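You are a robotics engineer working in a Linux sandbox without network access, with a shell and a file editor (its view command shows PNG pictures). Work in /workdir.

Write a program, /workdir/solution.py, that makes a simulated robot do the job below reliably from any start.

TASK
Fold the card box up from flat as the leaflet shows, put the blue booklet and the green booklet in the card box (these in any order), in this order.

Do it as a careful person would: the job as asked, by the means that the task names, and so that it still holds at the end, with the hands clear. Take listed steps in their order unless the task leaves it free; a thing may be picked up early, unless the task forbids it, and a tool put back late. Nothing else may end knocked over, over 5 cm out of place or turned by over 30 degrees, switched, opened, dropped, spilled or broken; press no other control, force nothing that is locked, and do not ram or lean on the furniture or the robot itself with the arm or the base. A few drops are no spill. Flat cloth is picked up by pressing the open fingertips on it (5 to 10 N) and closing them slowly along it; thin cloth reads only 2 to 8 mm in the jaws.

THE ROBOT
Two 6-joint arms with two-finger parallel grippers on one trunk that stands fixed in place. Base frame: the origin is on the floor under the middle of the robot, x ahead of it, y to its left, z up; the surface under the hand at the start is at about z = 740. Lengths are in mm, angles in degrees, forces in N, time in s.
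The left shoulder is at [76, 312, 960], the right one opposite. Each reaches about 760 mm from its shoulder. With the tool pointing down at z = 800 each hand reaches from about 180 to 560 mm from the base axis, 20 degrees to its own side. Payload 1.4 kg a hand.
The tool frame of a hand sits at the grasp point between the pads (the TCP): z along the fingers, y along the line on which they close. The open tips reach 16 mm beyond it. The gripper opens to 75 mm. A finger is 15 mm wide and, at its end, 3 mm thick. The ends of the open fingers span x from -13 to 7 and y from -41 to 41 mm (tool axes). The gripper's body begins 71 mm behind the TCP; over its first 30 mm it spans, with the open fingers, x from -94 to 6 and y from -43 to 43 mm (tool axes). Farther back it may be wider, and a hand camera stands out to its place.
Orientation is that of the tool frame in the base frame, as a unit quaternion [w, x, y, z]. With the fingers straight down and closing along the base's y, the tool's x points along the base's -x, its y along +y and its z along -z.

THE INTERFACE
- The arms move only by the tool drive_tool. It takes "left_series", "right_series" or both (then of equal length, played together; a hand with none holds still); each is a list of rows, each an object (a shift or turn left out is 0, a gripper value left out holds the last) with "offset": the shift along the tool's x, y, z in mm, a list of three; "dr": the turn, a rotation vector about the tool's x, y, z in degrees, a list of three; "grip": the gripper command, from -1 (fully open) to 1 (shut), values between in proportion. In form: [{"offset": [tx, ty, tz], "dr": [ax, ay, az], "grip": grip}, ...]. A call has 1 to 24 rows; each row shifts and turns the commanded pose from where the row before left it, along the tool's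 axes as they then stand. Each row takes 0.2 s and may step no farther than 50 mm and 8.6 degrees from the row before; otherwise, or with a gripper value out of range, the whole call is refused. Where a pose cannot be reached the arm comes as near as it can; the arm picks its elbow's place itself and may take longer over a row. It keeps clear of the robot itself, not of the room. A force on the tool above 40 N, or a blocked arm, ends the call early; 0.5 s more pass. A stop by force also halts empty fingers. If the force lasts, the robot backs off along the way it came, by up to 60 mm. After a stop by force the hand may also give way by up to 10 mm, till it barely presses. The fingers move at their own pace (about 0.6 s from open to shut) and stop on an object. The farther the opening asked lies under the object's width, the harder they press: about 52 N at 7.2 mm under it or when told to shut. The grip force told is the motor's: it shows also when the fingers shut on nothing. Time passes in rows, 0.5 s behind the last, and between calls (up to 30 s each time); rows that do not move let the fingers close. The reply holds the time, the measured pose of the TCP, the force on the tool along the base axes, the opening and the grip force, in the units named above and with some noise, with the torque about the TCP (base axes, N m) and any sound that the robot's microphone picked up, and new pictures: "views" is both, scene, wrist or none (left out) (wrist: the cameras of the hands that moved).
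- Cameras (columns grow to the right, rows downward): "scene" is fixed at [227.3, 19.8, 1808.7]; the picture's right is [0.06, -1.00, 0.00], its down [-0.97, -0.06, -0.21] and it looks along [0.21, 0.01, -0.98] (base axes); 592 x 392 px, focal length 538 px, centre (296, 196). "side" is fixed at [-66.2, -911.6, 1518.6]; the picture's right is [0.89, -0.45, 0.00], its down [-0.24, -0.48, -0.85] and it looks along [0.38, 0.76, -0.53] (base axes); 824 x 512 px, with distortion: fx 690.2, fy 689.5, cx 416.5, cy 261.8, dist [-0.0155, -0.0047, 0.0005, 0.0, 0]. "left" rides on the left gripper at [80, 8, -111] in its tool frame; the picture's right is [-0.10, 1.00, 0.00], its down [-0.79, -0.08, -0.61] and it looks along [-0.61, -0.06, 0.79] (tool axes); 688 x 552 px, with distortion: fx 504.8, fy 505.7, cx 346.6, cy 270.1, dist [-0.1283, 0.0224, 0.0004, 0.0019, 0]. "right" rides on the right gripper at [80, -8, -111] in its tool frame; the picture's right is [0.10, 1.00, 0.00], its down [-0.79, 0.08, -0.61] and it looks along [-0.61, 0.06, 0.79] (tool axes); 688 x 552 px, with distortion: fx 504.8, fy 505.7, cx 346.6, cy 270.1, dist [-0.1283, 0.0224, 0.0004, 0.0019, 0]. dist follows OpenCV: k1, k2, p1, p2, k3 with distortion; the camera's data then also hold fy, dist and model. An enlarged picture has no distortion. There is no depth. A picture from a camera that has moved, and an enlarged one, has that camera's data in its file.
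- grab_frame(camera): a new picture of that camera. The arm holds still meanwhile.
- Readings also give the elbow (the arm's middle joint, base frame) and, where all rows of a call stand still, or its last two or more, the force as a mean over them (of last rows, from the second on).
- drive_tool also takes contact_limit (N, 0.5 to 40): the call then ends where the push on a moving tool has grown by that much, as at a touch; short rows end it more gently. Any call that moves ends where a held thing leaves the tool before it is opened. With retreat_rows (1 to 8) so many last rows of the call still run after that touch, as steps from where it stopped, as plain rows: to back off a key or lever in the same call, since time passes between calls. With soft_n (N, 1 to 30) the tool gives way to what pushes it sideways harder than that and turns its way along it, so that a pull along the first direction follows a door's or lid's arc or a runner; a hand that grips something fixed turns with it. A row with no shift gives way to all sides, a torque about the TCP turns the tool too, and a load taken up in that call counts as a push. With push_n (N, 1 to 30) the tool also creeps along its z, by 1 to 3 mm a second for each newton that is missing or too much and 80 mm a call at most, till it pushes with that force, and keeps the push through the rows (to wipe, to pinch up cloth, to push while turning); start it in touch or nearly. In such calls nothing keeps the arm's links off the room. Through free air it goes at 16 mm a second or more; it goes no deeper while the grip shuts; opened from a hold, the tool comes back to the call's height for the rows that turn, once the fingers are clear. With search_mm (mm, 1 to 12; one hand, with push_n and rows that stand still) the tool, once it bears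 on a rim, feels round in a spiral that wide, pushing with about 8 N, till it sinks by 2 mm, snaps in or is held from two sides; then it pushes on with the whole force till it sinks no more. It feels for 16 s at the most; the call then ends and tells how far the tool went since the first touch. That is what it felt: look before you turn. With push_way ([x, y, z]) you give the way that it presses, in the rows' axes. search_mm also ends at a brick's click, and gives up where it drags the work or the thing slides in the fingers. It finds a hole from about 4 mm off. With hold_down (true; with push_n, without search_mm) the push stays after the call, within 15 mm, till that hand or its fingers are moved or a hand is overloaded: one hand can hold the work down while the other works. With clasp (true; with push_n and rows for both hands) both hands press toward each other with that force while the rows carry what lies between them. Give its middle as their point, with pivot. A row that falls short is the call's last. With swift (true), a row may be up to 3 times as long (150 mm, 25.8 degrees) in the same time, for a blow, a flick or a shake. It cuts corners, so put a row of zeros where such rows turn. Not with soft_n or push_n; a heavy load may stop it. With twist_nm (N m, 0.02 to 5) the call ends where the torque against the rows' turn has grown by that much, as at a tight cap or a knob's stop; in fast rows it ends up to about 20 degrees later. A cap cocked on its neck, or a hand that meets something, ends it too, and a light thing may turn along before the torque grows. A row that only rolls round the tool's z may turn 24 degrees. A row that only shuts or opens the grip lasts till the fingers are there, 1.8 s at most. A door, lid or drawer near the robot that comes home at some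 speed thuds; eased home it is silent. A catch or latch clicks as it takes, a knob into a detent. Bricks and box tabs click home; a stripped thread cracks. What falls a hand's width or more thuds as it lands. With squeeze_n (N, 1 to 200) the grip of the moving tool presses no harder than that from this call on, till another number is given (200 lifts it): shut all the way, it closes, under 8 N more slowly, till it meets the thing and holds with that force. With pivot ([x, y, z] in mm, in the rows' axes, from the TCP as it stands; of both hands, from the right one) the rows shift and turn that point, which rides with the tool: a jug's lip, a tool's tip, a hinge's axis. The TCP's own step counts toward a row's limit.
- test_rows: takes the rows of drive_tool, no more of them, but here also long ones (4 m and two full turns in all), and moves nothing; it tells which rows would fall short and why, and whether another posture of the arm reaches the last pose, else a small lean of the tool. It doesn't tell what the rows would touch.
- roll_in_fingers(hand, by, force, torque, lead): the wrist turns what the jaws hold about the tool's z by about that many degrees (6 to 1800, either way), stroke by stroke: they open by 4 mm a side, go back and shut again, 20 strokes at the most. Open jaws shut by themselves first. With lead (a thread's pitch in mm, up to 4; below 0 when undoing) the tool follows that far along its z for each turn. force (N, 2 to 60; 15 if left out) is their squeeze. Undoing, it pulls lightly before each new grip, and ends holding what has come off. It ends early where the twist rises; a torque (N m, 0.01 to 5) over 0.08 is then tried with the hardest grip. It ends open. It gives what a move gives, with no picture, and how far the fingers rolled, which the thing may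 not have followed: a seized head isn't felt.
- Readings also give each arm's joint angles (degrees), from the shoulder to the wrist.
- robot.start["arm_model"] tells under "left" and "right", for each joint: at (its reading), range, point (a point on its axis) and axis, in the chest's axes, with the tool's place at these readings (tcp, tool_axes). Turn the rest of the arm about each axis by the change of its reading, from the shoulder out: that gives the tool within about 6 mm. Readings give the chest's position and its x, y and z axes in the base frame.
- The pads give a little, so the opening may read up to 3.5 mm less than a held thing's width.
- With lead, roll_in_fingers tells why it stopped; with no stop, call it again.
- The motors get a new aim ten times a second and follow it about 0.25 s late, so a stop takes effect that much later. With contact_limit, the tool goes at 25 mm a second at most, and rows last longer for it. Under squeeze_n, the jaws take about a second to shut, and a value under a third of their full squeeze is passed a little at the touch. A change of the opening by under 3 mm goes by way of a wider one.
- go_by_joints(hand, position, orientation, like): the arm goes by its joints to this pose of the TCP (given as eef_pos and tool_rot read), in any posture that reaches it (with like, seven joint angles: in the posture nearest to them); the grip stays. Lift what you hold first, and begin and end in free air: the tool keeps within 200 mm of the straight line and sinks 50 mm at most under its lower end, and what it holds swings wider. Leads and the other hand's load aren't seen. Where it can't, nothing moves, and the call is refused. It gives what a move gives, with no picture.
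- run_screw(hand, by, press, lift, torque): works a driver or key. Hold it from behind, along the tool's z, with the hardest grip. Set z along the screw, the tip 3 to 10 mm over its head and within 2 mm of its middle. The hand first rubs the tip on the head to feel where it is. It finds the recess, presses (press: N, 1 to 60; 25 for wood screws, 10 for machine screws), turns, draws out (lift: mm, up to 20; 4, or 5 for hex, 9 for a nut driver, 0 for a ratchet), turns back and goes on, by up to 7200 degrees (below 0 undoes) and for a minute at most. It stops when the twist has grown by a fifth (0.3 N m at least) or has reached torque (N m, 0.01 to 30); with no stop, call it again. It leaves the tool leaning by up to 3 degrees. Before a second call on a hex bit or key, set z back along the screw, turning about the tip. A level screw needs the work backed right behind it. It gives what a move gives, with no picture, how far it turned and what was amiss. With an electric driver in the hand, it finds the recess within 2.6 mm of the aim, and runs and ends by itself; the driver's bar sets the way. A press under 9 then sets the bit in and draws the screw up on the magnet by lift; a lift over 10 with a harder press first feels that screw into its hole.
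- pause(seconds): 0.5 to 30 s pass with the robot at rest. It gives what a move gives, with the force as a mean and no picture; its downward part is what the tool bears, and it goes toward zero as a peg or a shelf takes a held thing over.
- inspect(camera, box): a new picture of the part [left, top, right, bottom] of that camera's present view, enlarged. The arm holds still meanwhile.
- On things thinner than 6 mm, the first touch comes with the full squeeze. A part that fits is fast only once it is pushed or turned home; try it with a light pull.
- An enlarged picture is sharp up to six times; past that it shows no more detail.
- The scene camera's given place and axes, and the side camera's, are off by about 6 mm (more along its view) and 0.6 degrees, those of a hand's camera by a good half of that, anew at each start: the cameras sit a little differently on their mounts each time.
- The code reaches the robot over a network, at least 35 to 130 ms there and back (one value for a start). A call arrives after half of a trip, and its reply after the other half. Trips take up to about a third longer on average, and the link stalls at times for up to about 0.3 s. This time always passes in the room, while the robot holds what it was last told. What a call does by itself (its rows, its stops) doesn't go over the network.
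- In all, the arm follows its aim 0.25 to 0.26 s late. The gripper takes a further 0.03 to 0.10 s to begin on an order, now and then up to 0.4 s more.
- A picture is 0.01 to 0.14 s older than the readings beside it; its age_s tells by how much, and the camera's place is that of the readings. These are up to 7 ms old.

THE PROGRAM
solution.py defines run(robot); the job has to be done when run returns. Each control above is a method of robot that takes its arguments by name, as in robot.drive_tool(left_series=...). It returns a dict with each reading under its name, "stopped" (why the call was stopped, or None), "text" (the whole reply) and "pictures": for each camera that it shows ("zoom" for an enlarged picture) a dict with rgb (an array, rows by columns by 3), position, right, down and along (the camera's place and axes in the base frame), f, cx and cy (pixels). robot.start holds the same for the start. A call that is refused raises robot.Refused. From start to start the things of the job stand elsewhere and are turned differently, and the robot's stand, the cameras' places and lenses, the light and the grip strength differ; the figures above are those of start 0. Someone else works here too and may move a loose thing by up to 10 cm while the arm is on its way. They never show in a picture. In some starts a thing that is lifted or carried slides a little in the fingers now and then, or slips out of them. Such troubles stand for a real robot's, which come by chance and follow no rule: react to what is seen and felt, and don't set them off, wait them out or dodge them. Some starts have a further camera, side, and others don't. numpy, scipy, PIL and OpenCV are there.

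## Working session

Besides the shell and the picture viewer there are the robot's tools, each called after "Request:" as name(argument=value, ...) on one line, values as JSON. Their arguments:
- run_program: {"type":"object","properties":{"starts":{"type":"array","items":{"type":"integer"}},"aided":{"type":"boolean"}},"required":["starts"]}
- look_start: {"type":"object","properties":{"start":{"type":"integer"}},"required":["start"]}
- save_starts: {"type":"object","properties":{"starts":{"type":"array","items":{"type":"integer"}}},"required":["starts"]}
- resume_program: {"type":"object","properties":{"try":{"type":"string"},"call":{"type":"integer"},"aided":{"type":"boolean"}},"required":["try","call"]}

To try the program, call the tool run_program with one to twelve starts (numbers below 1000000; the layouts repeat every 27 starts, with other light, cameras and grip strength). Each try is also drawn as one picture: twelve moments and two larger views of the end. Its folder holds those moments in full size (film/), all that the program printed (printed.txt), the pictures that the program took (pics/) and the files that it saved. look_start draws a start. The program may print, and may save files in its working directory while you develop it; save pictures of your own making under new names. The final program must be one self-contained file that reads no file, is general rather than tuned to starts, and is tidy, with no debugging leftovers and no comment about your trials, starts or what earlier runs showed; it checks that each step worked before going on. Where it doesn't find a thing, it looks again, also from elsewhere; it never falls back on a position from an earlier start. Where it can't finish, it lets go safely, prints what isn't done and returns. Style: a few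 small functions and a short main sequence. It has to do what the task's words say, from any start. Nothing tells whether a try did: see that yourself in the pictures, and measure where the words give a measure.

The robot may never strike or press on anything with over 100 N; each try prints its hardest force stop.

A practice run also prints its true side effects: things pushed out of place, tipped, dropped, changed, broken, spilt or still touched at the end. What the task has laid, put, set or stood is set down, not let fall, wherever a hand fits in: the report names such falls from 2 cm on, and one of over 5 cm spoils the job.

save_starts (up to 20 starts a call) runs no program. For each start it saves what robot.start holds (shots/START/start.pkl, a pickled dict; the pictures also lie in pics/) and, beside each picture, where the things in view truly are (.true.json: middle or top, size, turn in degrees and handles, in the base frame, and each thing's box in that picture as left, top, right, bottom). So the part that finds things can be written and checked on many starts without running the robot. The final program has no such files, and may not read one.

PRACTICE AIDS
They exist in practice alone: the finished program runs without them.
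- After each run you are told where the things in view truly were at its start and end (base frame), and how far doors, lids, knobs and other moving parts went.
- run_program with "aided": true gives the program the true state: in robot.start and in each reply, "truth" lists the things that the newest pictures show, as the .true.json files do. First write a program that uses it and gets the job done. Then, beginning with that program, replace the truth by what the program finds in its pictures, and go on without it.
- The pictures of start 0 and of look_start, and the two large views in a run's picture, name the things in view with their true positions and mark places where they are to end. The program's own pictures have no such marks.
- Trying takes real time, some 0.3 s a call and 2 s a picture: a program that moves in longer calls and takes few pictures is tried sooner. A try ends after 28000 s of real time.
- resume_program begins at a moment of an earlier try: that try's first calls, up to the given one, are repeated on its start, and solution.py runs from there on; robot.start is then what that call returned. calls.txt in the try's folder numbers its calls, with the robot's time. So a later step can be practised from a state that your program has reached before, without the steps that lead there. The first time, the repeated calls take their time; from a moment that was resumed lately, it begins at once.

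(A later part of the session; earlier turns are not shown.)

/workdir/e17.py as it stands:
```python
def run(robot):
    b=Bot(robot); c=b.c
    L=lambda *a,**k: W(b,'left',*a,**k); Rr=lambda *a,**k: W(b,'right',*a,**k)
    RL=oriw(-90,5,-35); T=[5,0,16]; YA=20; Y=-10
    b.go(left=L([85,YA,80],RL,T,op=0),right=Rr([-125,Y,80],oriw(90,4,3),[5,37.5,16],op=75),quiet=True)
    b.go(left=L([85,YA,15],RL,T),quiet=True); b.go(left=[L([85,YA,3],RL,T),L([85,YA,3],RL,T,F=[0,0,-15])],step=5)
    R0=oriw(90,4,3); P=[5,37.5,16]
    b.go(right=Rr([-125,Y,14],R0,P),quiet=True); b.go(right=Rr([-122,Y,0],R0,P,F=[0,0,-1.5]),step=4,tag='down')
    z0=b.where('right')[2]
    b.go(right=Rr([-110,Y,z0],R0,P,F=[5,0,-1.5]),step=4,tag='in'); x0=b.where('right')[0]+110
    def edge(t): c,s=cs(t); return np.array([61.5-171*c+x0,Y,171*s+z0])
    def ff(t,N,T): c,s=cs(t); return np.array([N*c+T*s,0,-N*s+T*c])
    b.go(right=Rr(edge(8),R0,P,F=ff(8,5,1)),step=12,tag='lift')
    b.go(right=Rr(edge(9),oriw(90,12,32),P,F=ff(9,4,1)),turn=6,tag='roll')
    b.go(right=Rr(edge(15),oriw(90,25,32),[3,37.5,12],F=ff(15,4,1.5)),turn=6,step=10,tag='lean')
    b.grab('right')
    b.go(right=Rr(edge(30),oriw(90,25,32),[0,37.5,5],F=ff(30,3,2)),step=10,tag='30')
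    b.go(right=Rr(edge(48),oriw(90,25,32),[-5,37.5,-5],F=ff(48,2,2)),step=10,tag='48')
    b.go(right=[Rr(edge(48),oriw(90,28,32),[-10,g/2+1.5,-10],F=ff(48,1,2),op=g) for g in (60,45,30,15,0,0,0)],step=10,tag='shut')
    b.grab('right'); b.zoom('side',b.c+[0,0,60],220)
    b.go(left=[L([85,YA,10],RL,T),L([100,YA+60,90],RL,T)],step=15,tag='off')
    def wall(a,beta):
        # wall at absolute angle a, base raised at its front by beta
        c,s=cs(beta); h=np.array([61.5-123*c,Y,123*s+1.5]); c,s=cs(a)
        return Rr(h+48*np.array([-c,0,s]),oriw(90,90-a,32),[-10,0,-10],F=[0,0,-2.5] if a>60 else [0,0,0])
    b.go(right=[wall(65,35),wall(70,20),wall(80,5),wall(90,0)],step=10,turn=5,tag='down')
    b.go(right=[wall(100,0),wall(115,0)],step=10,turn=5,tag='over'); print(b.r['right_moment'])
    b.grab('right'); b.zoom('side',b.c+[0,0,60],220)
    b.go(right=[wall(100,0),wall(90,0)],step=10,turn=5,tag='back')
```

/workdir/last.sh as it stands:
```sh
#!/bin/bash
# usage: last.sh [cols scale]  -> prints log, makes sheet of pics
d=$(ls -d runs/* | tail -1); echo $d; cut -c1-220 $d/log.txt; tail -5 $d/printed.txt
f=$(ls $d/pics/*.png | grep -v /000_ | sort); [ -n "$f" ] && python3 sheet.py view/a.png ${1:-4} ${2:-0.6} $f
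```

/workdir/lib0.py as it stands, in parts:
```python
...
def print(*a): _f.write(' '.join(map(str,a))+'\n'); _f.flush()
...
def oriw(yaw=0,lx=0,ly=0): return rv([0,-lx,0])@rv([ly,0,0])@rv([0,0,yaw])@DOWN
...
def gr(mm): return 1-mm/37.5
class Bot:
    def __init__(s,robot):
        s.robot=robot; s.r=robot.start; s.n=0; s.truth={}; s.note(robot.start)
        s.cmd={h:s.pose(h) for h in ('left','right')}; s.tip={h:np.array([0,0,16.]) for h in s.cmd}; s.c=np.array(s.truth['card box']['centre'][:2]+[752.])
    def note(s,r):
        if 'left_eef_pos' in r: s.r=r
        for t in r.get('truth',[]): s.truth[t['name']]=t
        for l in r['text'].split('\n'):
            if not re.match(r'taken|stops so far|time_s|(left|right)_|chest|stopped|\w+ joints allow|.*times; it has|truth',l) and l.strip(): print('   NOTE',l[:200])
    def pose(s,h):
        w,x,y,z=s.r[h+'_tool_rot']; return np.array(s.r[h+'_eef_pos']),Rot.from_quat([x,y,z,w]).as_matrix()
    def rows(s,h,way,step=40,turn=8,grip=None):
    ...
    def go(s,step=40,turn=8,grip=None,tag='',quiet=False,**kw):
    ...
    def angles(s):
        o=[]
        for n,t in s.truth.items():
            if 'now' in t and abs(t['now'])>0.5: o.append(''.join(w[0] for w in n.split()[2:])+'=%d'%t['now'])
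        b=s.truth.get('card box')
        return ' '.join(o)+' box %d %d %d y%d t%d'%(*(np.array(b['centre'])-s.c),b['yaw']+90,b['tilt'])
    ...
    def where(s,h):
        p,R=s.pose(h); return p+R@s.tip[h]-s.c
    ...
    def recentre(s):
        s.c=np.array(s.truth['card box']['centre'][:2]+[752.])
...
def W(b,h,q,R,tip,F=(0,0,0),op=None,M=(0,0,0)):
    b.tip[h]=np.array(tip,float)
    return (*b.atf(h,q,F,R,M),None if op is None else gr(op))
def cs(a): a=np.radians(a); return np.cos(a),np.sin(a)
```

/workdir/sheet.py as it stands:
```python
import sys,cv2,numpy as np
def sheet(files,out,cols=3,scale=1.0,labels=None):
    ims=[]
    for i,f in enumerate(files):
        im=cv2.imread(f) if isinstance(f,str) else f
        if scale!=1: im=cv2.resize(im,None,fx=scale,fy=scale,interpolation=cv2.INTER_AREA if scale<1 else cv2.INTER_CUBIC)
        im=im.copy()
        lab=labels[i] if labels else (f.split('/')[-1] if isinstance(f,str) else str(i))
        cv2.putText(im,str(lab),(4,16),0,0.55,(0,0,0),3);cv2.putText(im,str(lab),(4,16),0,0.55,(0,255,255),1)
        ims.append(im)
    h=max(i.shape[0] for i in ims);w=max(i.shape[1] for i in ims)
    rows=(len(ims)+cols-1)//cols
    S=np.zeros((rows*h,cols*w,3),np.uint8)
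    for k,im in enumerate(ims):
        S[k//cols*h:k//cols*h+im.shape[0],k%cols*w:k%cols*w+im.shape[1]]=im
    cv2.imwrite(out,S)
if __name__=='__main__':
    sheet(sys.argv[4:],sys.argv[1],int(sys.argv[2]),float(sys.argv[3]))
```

View /workdir/view/a.png

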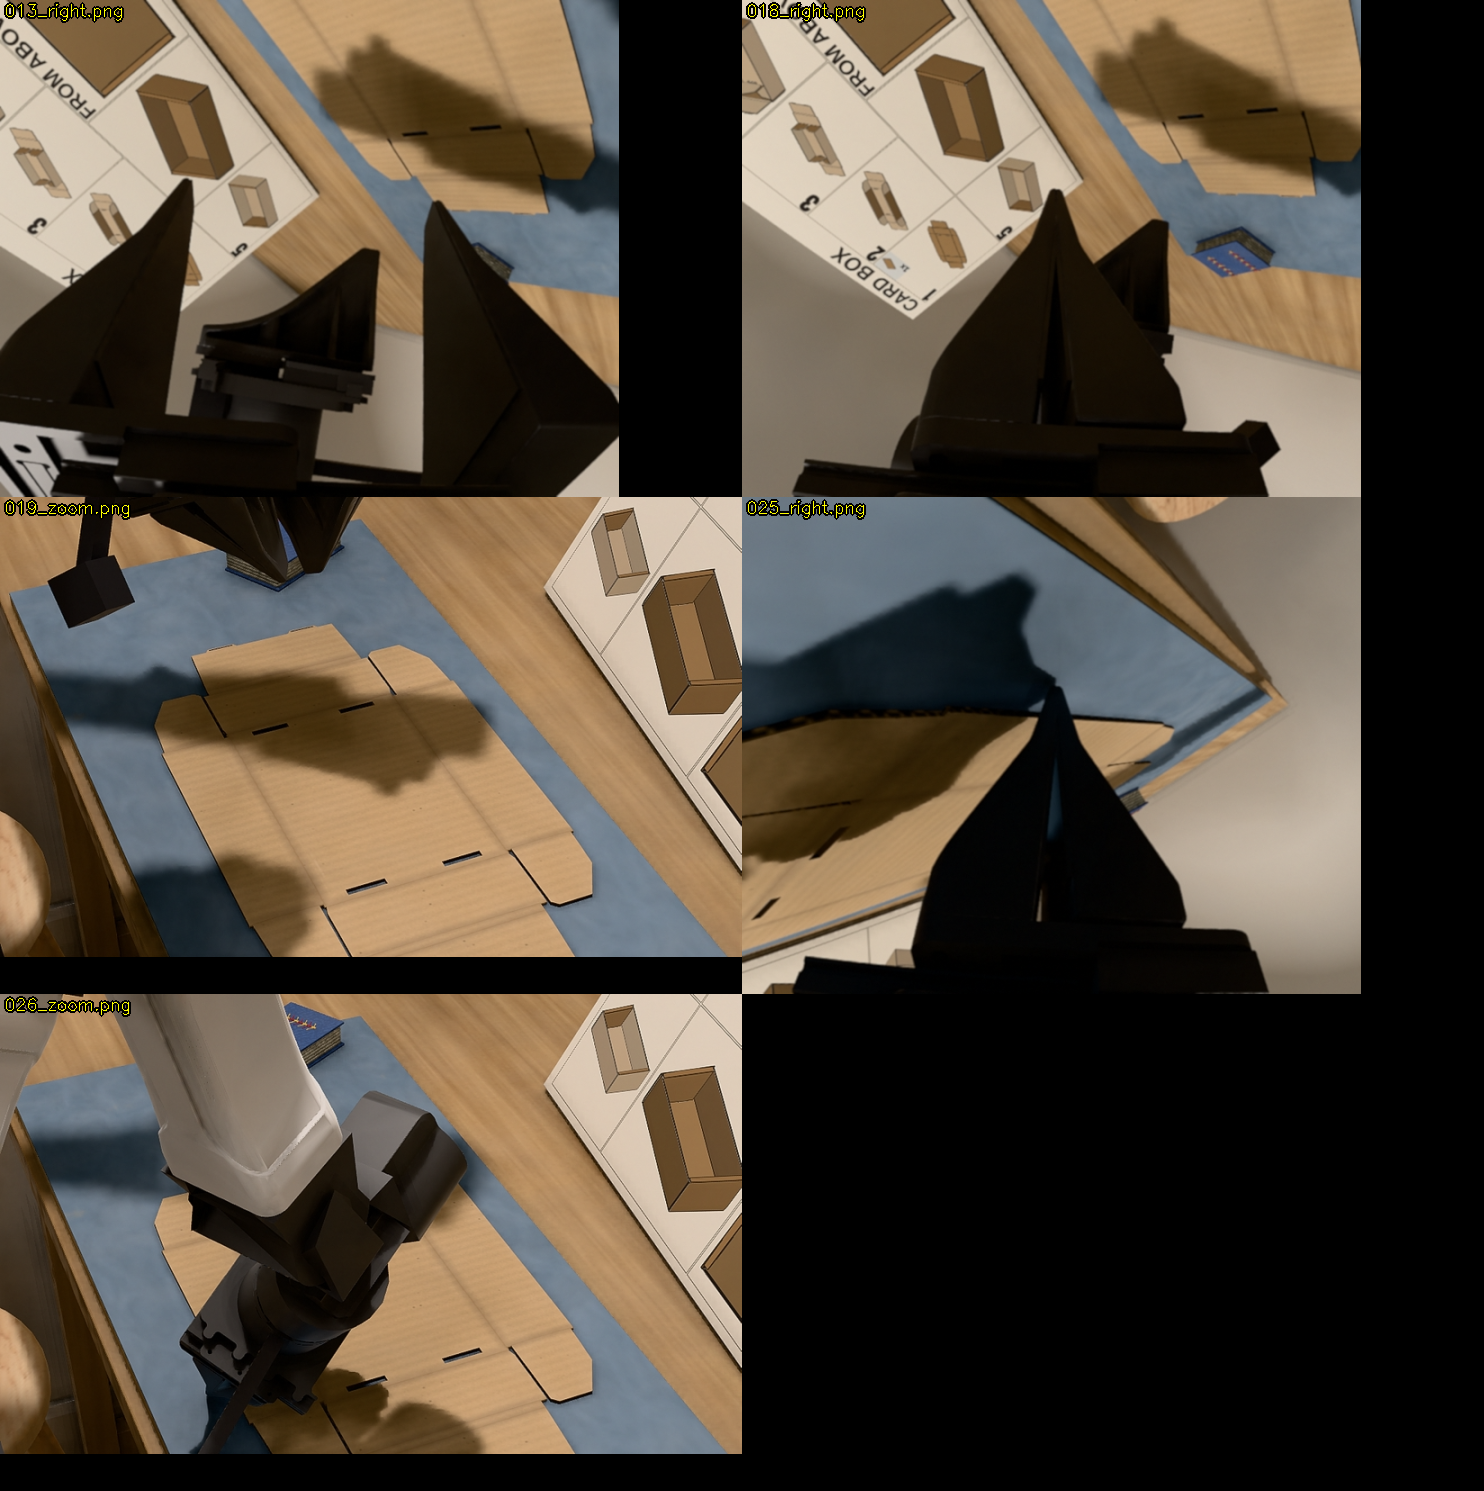

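```bash
cd /workdir && python3 - <<'E'
s=open('lib0.py').read()
s=s.replace("and l.strip(): print('   NOTE',l[:200])","and l.strip():\n                print('   NOTE',l[:200]); m=re.search(r'short by ([\\d.]+) mm and ([\\d.]+)',l)\n                if m and (float(m[1])>8 or float(m[2])>5): raise Short")
s=s.replace("class Bot:","class Short(Exception): pass\ndef run(robot):\n    try: main(robot)\n    except Short: pass\nclass Bot:")
open('lib0.py','w').write(s)
s=open('e17.py').read().replace('def run(','def main(')
s=s.replace("""    b.go(left=L([85,YA,80],RL,T,op=0),right=Rr([-125,Y,80],oriw(90,4,3),[5,37.5,16],op=75),quiet=True)
""","""    b.go(right=([300,-250,880],oriw(90,4,3)),quiet=True)
    b.go(left=L([85,YA,80],RL,T,op=0),quiet=True)
""").replace("    b.go(right=Rr([-125,Y,14],R0,P),quiet=True);","    b.go(right=[Rr([-125,Y,60],R0,P),Rr([-125,Y,14],R0,P)],quiet=True);")
open('e17.py','w').write(s)
E
cat lib0.py e17.py > solution.py
```

```text
(no output)
```

Request:
run_program(starts=[2], aided=true)

```text
start 2: the program ran to its end; ended at 18 s after 8 calls; force stops 0; side effects: blue board is still touched; order box back is still touched; picture: runs/025_start2/film.png
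truly, at the start (base frame, mm): card box middle [416.0, 18.0, 753.0], turned -90.0 degrees; blue booklet middle [472.0, 320.0, 763.0], turned -59.0 degrees; card box inside top [420.0, 18.0, 755.0], turned -90.0 degrees; green booklet middle [397.0, -329.0, 762.0], turned 54.0 degrees; card box right front ear middle [332.0, -100.0, 753.0], turned to 0.0 degrees (shut 90.0, open 0.0); card box left front ear middle [331.0, 134.0, 753.0], turned to 0.0 degrees (shut 90.0, open 0.0); card box right outer wall middle [417.0, -100.0, 753.0], turned to 0.0 degrees (shut 90.0, open 0.0); card box right wall top middle [417.0, -127.0, 753.0], turned to 0.0 degrees (shut 90.0, open 0.0); card box front wall middle [330.0, 17.0, 753.0], turned to -0.0 degrees (shut 90.0, open 0.0); card box left outer wall middle [415.0, 135.0, 753.0], turned to 0.0 degrees (shut 90.0, open 0.0); card box left wall top middle [415.0, 163.0, 753.0], turned to 0.0 degrees (shut 90.0, open 0.0); card box right inner wall middle [417.0, -154.0, 753.0], turned to 0.0 degrees (shut 90.0, open 0.0); card box left inner wall middle [415.0, 189.0, 753.0], turned to 0.0 degrees (shut 90.0, open 0.0); blue work board middle [406.0, 18.0, 746.0], turned -90.0 degrees; card box right back ear middle [501.0, -99.0, 753.0], turned to 0.0 degrees (shut 90.0, open 0.0); card box left back ear middle [500.0, 135.0, 753.0], turned to 0.0 degrees (shut 90.0, open 0.0)
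truly, at the end (base frame, mm): card box middle [416.0, 18.0, 754.0], turned -90.0 degrees; blue booklet middle [472.0, 320.0, 763.0], turned -59.0 degrees; card box inside top [420.0, 18.0, 755.0], turned -90.0 degrees; green booklet middle [397.0, -329.0, 762.0], turned 54.0 degrees; card box front wall middle [330.0, 17.0, 754.0], turned to -0.0 degrees (shut 90.0, open 0.0); card box back wall middle [502.0, 18.0, 753.0], turned to -0.0 degrees (shut 90.0, open 0.0); blue work board middle [406.0, 18.0, 746.0], turned -90.0 degrees; card box left back ear middle [500.0, 135.0, 754.0], turned to 0.1 degrees (shut 90.0, open 0.0); card box right front ear middle [332.0, -100.0, 754.0], turned to -0.0 degrees (shut 90.0, open 0.0); card box left front ear middle [331.0, 134.0, 754.0], turned to -0.0 degrees (shut 90.0, open 0.0); card box left outer wall middle [415.0, 135.0, 754.0], turned to 0.0 degrees (shut 90.0, open 0.0); card box right outer wall middle [417.0, -100.0, 754.0], turned to 0.0 degrees (shut 90.0, open 0.0); card box left wall top middle [415.0, 163.0, 754.0], turned to -0.0 degrees (shut 90.0, open 0.0); card box right back ear middle [501.0, -99.0, 754.0], turned to 0.1 degrees (shut 90.0, open 0.0); card box right wall top middle [417.0, -127.0, 754.0], turned to -0.0 degrees (shut 90.0, open 0.0); card box left inner wall middle [415.0, 189.0, 754.0], turned to -0.0 degrees (shut 90.0, open 0.0)
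truly, parts that move: card box right front ear turns from 90 (shut) to 0 (open) degrees: 0 at the start, 0 to 0 on the way, -0 at the end; card box left front ear turns from 90 (shut) to 0 (open) degrees: 0 at the start, 0 to 0 on the way, -0 at the end; card box right outer wall turns from 90 (shut) to 0 (open) degrees: 0 at the start, 0 to 0 on the way, 0 at the end; card box right wall top turns from 90 (shut) to 0 (open) degrees: 0 at the start, 0 to 0 on the way, -0 at the end; card box front wall turns from 90 (shut) to 0 (open) degrees: -0 at the start, -0 to -0 on the way, -0 at the end; card box left outer wall turns from 90 (shut) to 0 (open) degrees: 0 at the start, 0 to 0 on the way, 0 at the end; card box left wall top turns from 90 (shut) to 0 (open) degrees: 0 at the start, 0 to 0 on the way, -0 at the end; card box right inner wall turns from 90 (shut) to 0 (open) degrees: 0 at the start, 0 to 0 on the way, -0 at the end
```

```bash
cd /workdir && ./last.sh 3 0.55
```

```text
runs/025_start2
4  l [83 21 2] e [51 -36 60] F [0 0 17] op 0   box 0 0 2 y0 t0
6 down r [-123 -10 1] e [0 1 5] F [-1 1 2] op 75   box 0 0 2 y0 t0
   NOTE right hand out of reach, approached as far as the arm can: row 6 (row 6: the arm would meet the other arm; short by 4.0 mm and 1.0 degrees)
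7 in r [-111 -10 1] e [-33 -6 -5] F [0 2 1] op 75   box 0 0 2 y0 t0
   NOTE right hand out of reach, approached as far as the arm can: row 1 (row 1: the arm would meet the other arm; short by 9.0 mm and 0.0 degrees)
```

```bash
cd /workdir
sed -i 's/YA=20; Y=-10/YA=45; Y=-10/; s/F=\[0,0,-15\]/F=[0,0,-13]/; s/oriw(90,4,3)/oriw(90,4,10)/g; s/,32)/,38)/g' e17.py; cat lib0.py e17.py > solution.py
```

```text
(no output)
```

Request:
run_program(starts=[2], aided=true)

```text
start 2: the program ran to its end; ended at 37 s after 22 calls; force stops 0; side effects: none; picture: runs/026_start2/film.png
truly, at the start (base frame, mm): card box middle [416.0, 18.0, 753.0], turned -90.0 degrees; blue booklet middle [472.0, 320.0, 763.0], turned -59.0 degrees; card box inside top [420.0, 18.0, 755.0], turned -90.0 degrees; green booklet middle [397.0, -329.0, 762.0], turned 54.0 degrees; card box right front ear middle [332.0, -100.0, 753.0], turned to 0.0 degrees (shut 90.0, open 0.0); card box left front ear middle [331.0, 134.0, 753.0], turned to 0.0 degrees (shut 90.0, open 0.0); card box right outer wall middle [417.0, -100.0, 753.0], turned to 0.0 degrees (shut 90.0, open 0.0); card box right wall top middle [417.0, -127.0, 753.0], turned to 0.0 degrees (shut 90.0, open 0.0); card box front wall middle [330.0, 17.0, 753.0], turned to -0.0 degrees (shut 90.0, open 0.0); card box left outer wall middle [415.0, 135.0, 753.0], turned to 0.0 degrees (shut 90.0, open 0.0); card box left wall top middle [415.0, 163.0, 753.0], turned to 0.0 degrees (shut 90.0, open 0.0); card box right inner wall middle [417.0, -154.0, 753.0], turned to 0.0 degrees (shut 90.0, open 0.0); card box left inner wall middle [415.0, 189.0, 753.0], turned to 0.0 degrees (shut 90.0, open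 0.0); blue work board middle [406.0, 18.0, 746.0], turned -90.0 degrees; card box right back ear middle [501.0, -99.0, 753.0], turned to 0.0 degrees (shut 90.0, open 0.0); card box left back ear middle [500.0, 135.0, 753.0], turned to 0.0 degrees (shut 90.0, open 0.0)
truly, at the end (base frame, mm): card box middle [418.0, 16.0, 753.0], turned -88.0 degrees; blue booklet middle [472.0, 320.0, 763.0], turned -59.0 degrees; card box inside top [422.0, 16.0, 755.0], turned -88.0 degrees; green booklet middle [397.0, -329.0, 762.0], turned 54.0 degrees; card box front wall middle [332.0, 12.0, 754.0], turned to 1.0 degrees (shut 90.0, open 0.0); blue work board middle [406.0, 18.0, 746.0], turned -90.0 degrees; card box left back ear middle [497.0, 136.0, 754.0], turned to 0.2 degrees (shut 90.0, open 0.0); card box right front ear middle [339.0, -104.0, 754.0], turned to -0.0 degrees (shut 90.0, open 0.0); card box right outer wall middle [423.0, -101.0, 753.0], turned to 0.0 degrees (shut 90.0, open 0.0); card box left front ear middle [329.0, 129.0, 754.0], turned to -0.0 degrees (shut 90.0, open 0.0); card box left outer wall middle [413.0, 133.0, 754.0], turned to 0.3 degrees (shut 90.0, open 0.0); card box left wall top middle [412.0, 161.0, 754.0], turned to -0.0 degrees (shut 90.0, open 0.0); card box back wall middle [503.0, 20.0, 753.0], turned to 0.0 degrees (shut 90.0, open 0.0); card box right wall top middle [424.0, -129.0, 753.0], turned to -0.0 degrees (shut 90.0, open 0.0); card box left inner wall middle [411.0, 188.0, 754.0], turned to -0.0 degrees (shut 90.0, open 0.0); card box right inner wall middle [425.0, -156.0, 753.0], turned to -0.0 degrees (shut 90.0, open 0.0)
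truly, parts that move: card box right front ear turns from 90 (shut) to 0 (open) degrees: 0 at the start, 0 to 0 on the way, -0 at the end; card box left front ear turns from 90 (shut) to 0 (open) degrees: 0 at the start, 0 to 0 on the way, -0 at the end; card box right outer wall turns from 90 (shut) to 0 (open) degrees: 0 at the start, 0 to 0 on the way, 0 at the end; card box right wall top turns from 90 (shut) to 0 (open) degrees: 0 at the start, 0 to 0 on the way, -0 at the end; card box front wall turns from 90 (shut) to 0 (open) degrees: -0 at the start, -0 to 1.3 on the way, 1 at the end; card box left outer wall turns from 90 (shut) to 0 (open) degrees: 0 at the start, 0 to 0.3 on the way, 0.3 at the end; card box left wall top turns from 90 (shut) to 0 (open) degrees: 0 at the start, 0 to 0 on the way, -0 at the end; card box right inner wall turns from 90 (shut) to 0 (open) degrees: 0 at the start, 0 to 0 on the way, -0 at the end
```

```bash
cd /workdir && ./last.sh 3 0.55
```

```text
runs/026_start2
4  l [84 47 2] e [44 -28 51] F [-2 -1 12] op 0   box 0 0 2 y0 t0
6 down r [-125 -11 1] e [-1 1 5] F [-2 -2 2] op 75   box 0 0 2 y0 t0
7 in r [-107 -11 1] e [-30 -7 -7] F [-6 -2 2] op 75   box 0 -1 2 y1 t0
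8 lift r [-103 -15 21] e [-33 -12 -15] F [-5 -1 -2] op 75  fw=0 bw=6 box 4 -2 8 y2 t6
9 roll r [-103 -15 24] e [-28 -9 -21] F [-2 2 -1] op 75  fw=1 bw=7 box 4 -2 9 y2 t7
10 lean r [-74 -4 62] e [-3 1 -2] F [2 2 -1] op 75  fw=1 box 4 -2 1 y2 t0
12 30 r [-61 -8 97] e [-1 0 -3] F [0 1 0] op 75  fw=1 box 4 -2 1 y2 t0
13 48 r [-34 -10 136] e [-1 0 0] F [-2 -1 0] op 75  fw=1 box 4 -2 2 y2 t0
14 shut r [-39 -9 137] e [-1 0 -2] F [0 0 -2] op 0  fw=1 box 4 -2 2 y2 t0
17 off l [99 105 87] e [-1 0 -3] F [1 -1 -2] op 0  fw=1 box 2 -2 1 y2 t0
18 down r [-68 -17 41] e [0 0 1] F [-4 -2 2] op 0  fw=1 box 2 -2 1 y2 t0
19 over r [-43 -15 37] e [0 -1 1] F [-4 -3 1] op 0  fw=1 box 2 -2 1 y2 t0
[-0.01, -0.05, -0.01]
22 back r [-66 -19 38] e [2 -2 -2] F [0 1 -3] op 0  fw=1 box 2 -2 1 y2 t0
```

```bash
cd /workdir && ls shots/7/pics; python3 sheet.py view/b.png 2 0.8 shots/7/pics/000_side.png shots/7/pics/000_scene.png shots/17/pics/000_side.png shots/1/pics/000_side.png
```

```text
000_left.json
000_left.png
000_left.true.json
000_right.json
000_right.png
000_right.true.json
000_scene.json
000_scene.png
000_scene.true.json
000_side.json
000_side.png
000_side.true.json
```

View /workdir/view/b.png

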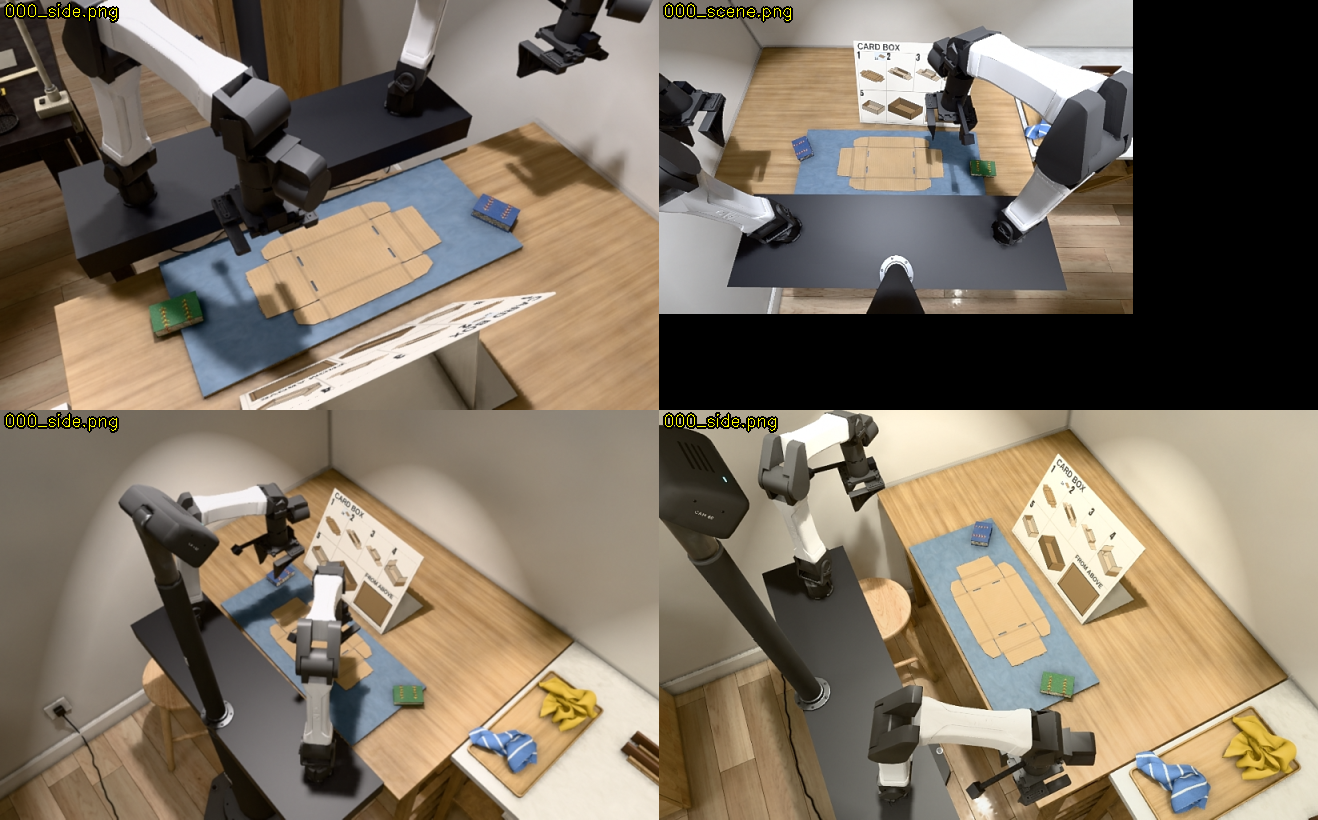

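```bash
cd /workdir && cat > e18.py <<'E'
def main(robot):
    b=Bot(robot); c=b.c
    L=lambda *a,**k: W(b,'left',*a,**k); Rr=lambda *a,**k: W(b,'right',*a,**k)
    RL=oriw(-90,5,-30); T=[5,0,16]; YA=30; Y=5
    b.go(right=([300,-250,880],oriw(90,4,3)),quiet=True)
    b.go(left=L([85,YA,80],RL,T,op=0),quiet=True)
    b.go(left=L([85,YA,15],RL,T),quiet=True); b.go(left=[L([85,YA,3],RL,T),L([85,YA,3],RL,T,F=[0,0,-17])],step=5)
    def ff(t,N,T): c,s=cs(t); return np.array([N*c+T*s,0,-N*s+T*c])
    def test(name,op,a0,a1,ly,N):
        b.recentre(); P=[5,op/2 if op else -3,16]; R0=oriw(90,a0,ly)
        b.go(right=[Rr([-128,Y,40],R0,P,op=op),Rr([-125,Y,12],R0,P)],quiet=True); b.go(right=Rr([-122,Y,0],R0,P,F=[0,0,-1.5]),step=4,quiet=True)
        z0=b.where('right')[2]
        b.go(right=Rr([-110,Y,z0],R0,P,F=[N,0,-1.5]),step=5,quiet=True); x0=b.where('right')[0]+110
        def edge(t): c,s=cs(t); return np.array([61.5-171*c+x0,Y,171*s+z0])
        o=[]
        for t in (8,16,23):
            b.go(right=Rr(edge(t),oriw(90,a0+(a1-a0)*t/23,ly),P,F=ff(t,N,.5+t/17)),step=12,quiet=True)
            o.append('%d/%d F%s z%d'%(b.truth['card box back wall']['now'],b.truth['card box front wall']['now'],np.round(b.r['right_contact_force'])[[0,2]],b.where('right')[2]))
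        print(name,op,a0,a1,ly,N,'x0 %d z0 %d'%(x0,z0),*o,b.angles(),sep=' | ')
        b.go(right=Rr(edge(23)+[-30,0,0],None,P),step=15,quiet=True)
    for N in (4,6,8): test('pad',75,5,5,30,N)
    for N in (4,6): test('pad',75,5,25,30,N)
    for N in (4,6): test('shut',0,0,0,30,N)
    for N in (4,6): test('shut',0,-10,15,30,N)
    for N in (4,6): test('shut',0,10,35,30,N)
    test('pad',75,20,40,30,6)
E
cat lib0.py e18.py > solution.py
```

```text
(no output)
```

Request:
run_program(starts=[2], aided=true)

```text
start 2: the program ran to its end; ended at 20 s after 9 calls; force stops 0; side effects: order box front is still touched; order box back is still touched; picture: runs/027_start2/film.png
truly, at the start (base frame, mm): card box middle [416.0, 18.0, 753.0], turned -90.0 degrees; blue booklet middle [472.0, 320.0, 763.0], turned -59.0 degrees; card box inside top [420.0, 18.0, 755.0], turned -90.0 degrees; green booklet middle [397.0, -329.0, 762.0], turned 54.0 degrees; card box right front ear middle [332.0, -100.0, 753.0], turned to 0.0 degrees (shut 90.0, open 0.0); card box left front ear middle [331.0, 134.0, 753.0], turned to 0.0 degrees (shut 90.0, open 0.0); card box right outer wall middle [417.0, -100.0, 753.0], turned to 0.0 degrees (shut 90.0, open 0.0); card box right wall top middle [417.0, -127.0, 753.0], turned to 0.0 degrees (shut 90.0, open 0.0); card box front wall middle [330.0, 17.0, 753.0], turned to -0.0 degrees (shut 90.0, open 0.0); card box left outer wall middle [415.0, 135.0, 753.0], turned to 0.0 degrees (shut 90.0, open 0.0); card box left wall top middle [415.0, 163.0, 753.0], turned to 0.0 degrees (shut 90.0, open 0.0); card box right inner wall middle [417.0, -154.0, 753.0], turned to 0.0 degrees (shut 90.0,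 open 0.0); card box left inner wall middle [415.0, 189.0, 753.0], turned to 0.0 degrees (shut 90.0, open 0.0); blue work board middle [406.0, 18.0, 746.0], turned -90.0 degrees; card box right back ear middle [501.0, -99.0, 753.0], turned to 0.0 degrees (shut 90.0, open 0.0); card box left back ear middle [500.0, 135.0, 753.0], turned to 0.0 degrees (shut 90.0, open 0.0)
truly, at the end (base frame, mm): card box middle [418.0, 18.0, 765.0], turned -90.0 degrees; blue booklet middle [472.0, 320.0, 763.0], turned -59.0 degrees; card box inside top [422.0, 18.0, 766.0], turned -90.0 degrees; green booklet middle [397.0, -329.0, 762.0], turned 54.0 degrees; card box front wall middle [334.0, 17.0, 782.0], turned to 2.4 degrees (shut 90.0, open 0.0); card box back wall middle [502.0, 18.0, 754.0], turned to 10.5 degrees (shut 90.0, open 0.0); card box left back ear middle [500.0, 135.0, 754.0], turned to 0.2 degrees (shut 90.0, open 0.0); blue work board middle [406.0, 18.0, 746.0], turned -90.0 degrees; card box left front ear middle [334.0, 134.0, 782.0], turned to 0.0 degrees (shut 90.0, open 0.0); card box left outer wall middle [417.0, 135.0, 765.0], turned to 0.5 degrees (shut 90.0, open 0.0); card box right front ear middle [336.0, -100.0, 782.0], turned to -0.0 degrees (shut 90.0, open 0.0); card box left wall top middle [417.0, 162.0, 766.0], turned to -0.0 degrees (shut 90.0, open 0.0); card box right outer wall middle [419.0, -100.0, 765.0], turned to 0.1 degrees (shut 90.0, open 0.0); card box right back ear middle [502.0, -99.0, 754.0], turned to 0.1 degrees (shut 90.0, open 0.0); card box left inner wall middle [417.0, 189.0, 766.0], turned to -0.0 degrees (shut 90.0, open 0.0); card box right wall top middle [419.0, -127.0, 765.0], turned to -0.0 degrees (shut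 90.0, open 0.0)
truly, parts that move: card box right front ear turns from 90 (shut) to 0 (open) degrees: 0 at the start, 0 to 0 on the way, -0 at the end; card box left front ear turns from 90 (shut) to 0 (open) degrees: 0 at the start, 0 to 0 on the way, 0 at the end; card box right outer wall turns from 90 (shut) to 0 (open) degrees: 0 at the start, 0 to 0.1 on the way, 0.1 at the end; card box right wall top turns from 90 (shut) to 0 (open) degrees: 0 at the start, 0 to 0 on the way, -0 at the end; card box front wall turns from 90 (shut) to 0 (open) degrees: -0 at the start, -0.1 to 2.4 on the way, 2.4 at the end; card box left outer wall turns from 90 (shut) to 0 (open) degrees: 0 at the start, 0 to 0.5 on the way, 0.5 at the end; card box left wall top turns from 90 (shut) to 0 (open) degrees: 0 at the start, 0 to 0 on the way, -0 at the end; card box right inner wall turns from 90 (shut) to 0 (open) degrees: 0 at the start, 0 to 0 on the way, -0 at the end
```

```bash
cd /workdir && ./last.sh 3 0.55
```

```text
runs/027_start2
4  l [82 31 1] e [56 -38 63] F [0 0 18] op 0   box 0 0 2 y0 t0
   NOTE right hand out of reach, approached as far as the arm can: row 2 (row 2: the arm would meet the other arm; short by 9.0 mm and 0.0 degrees)
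```

```bash
cd /workdir; ls; wc -l lib0.py e18.py
```

```text
e1.py
e10.py
e11.py
e12.py
e13.py
e14.py
e15.py
e16.py
e17.py
e18.py
e2.py
e3.py
e4.py
e5.py
e6.py
e7.py
e8.py
e9.py
fit0.py
geo.py
idk.py
kin.py
last.sh
lib0.py
pics
rect.py
runs
sheet.py
shots
solution.py
start0
view
  133 lib0.py
   26 e18.py
  159 total
```

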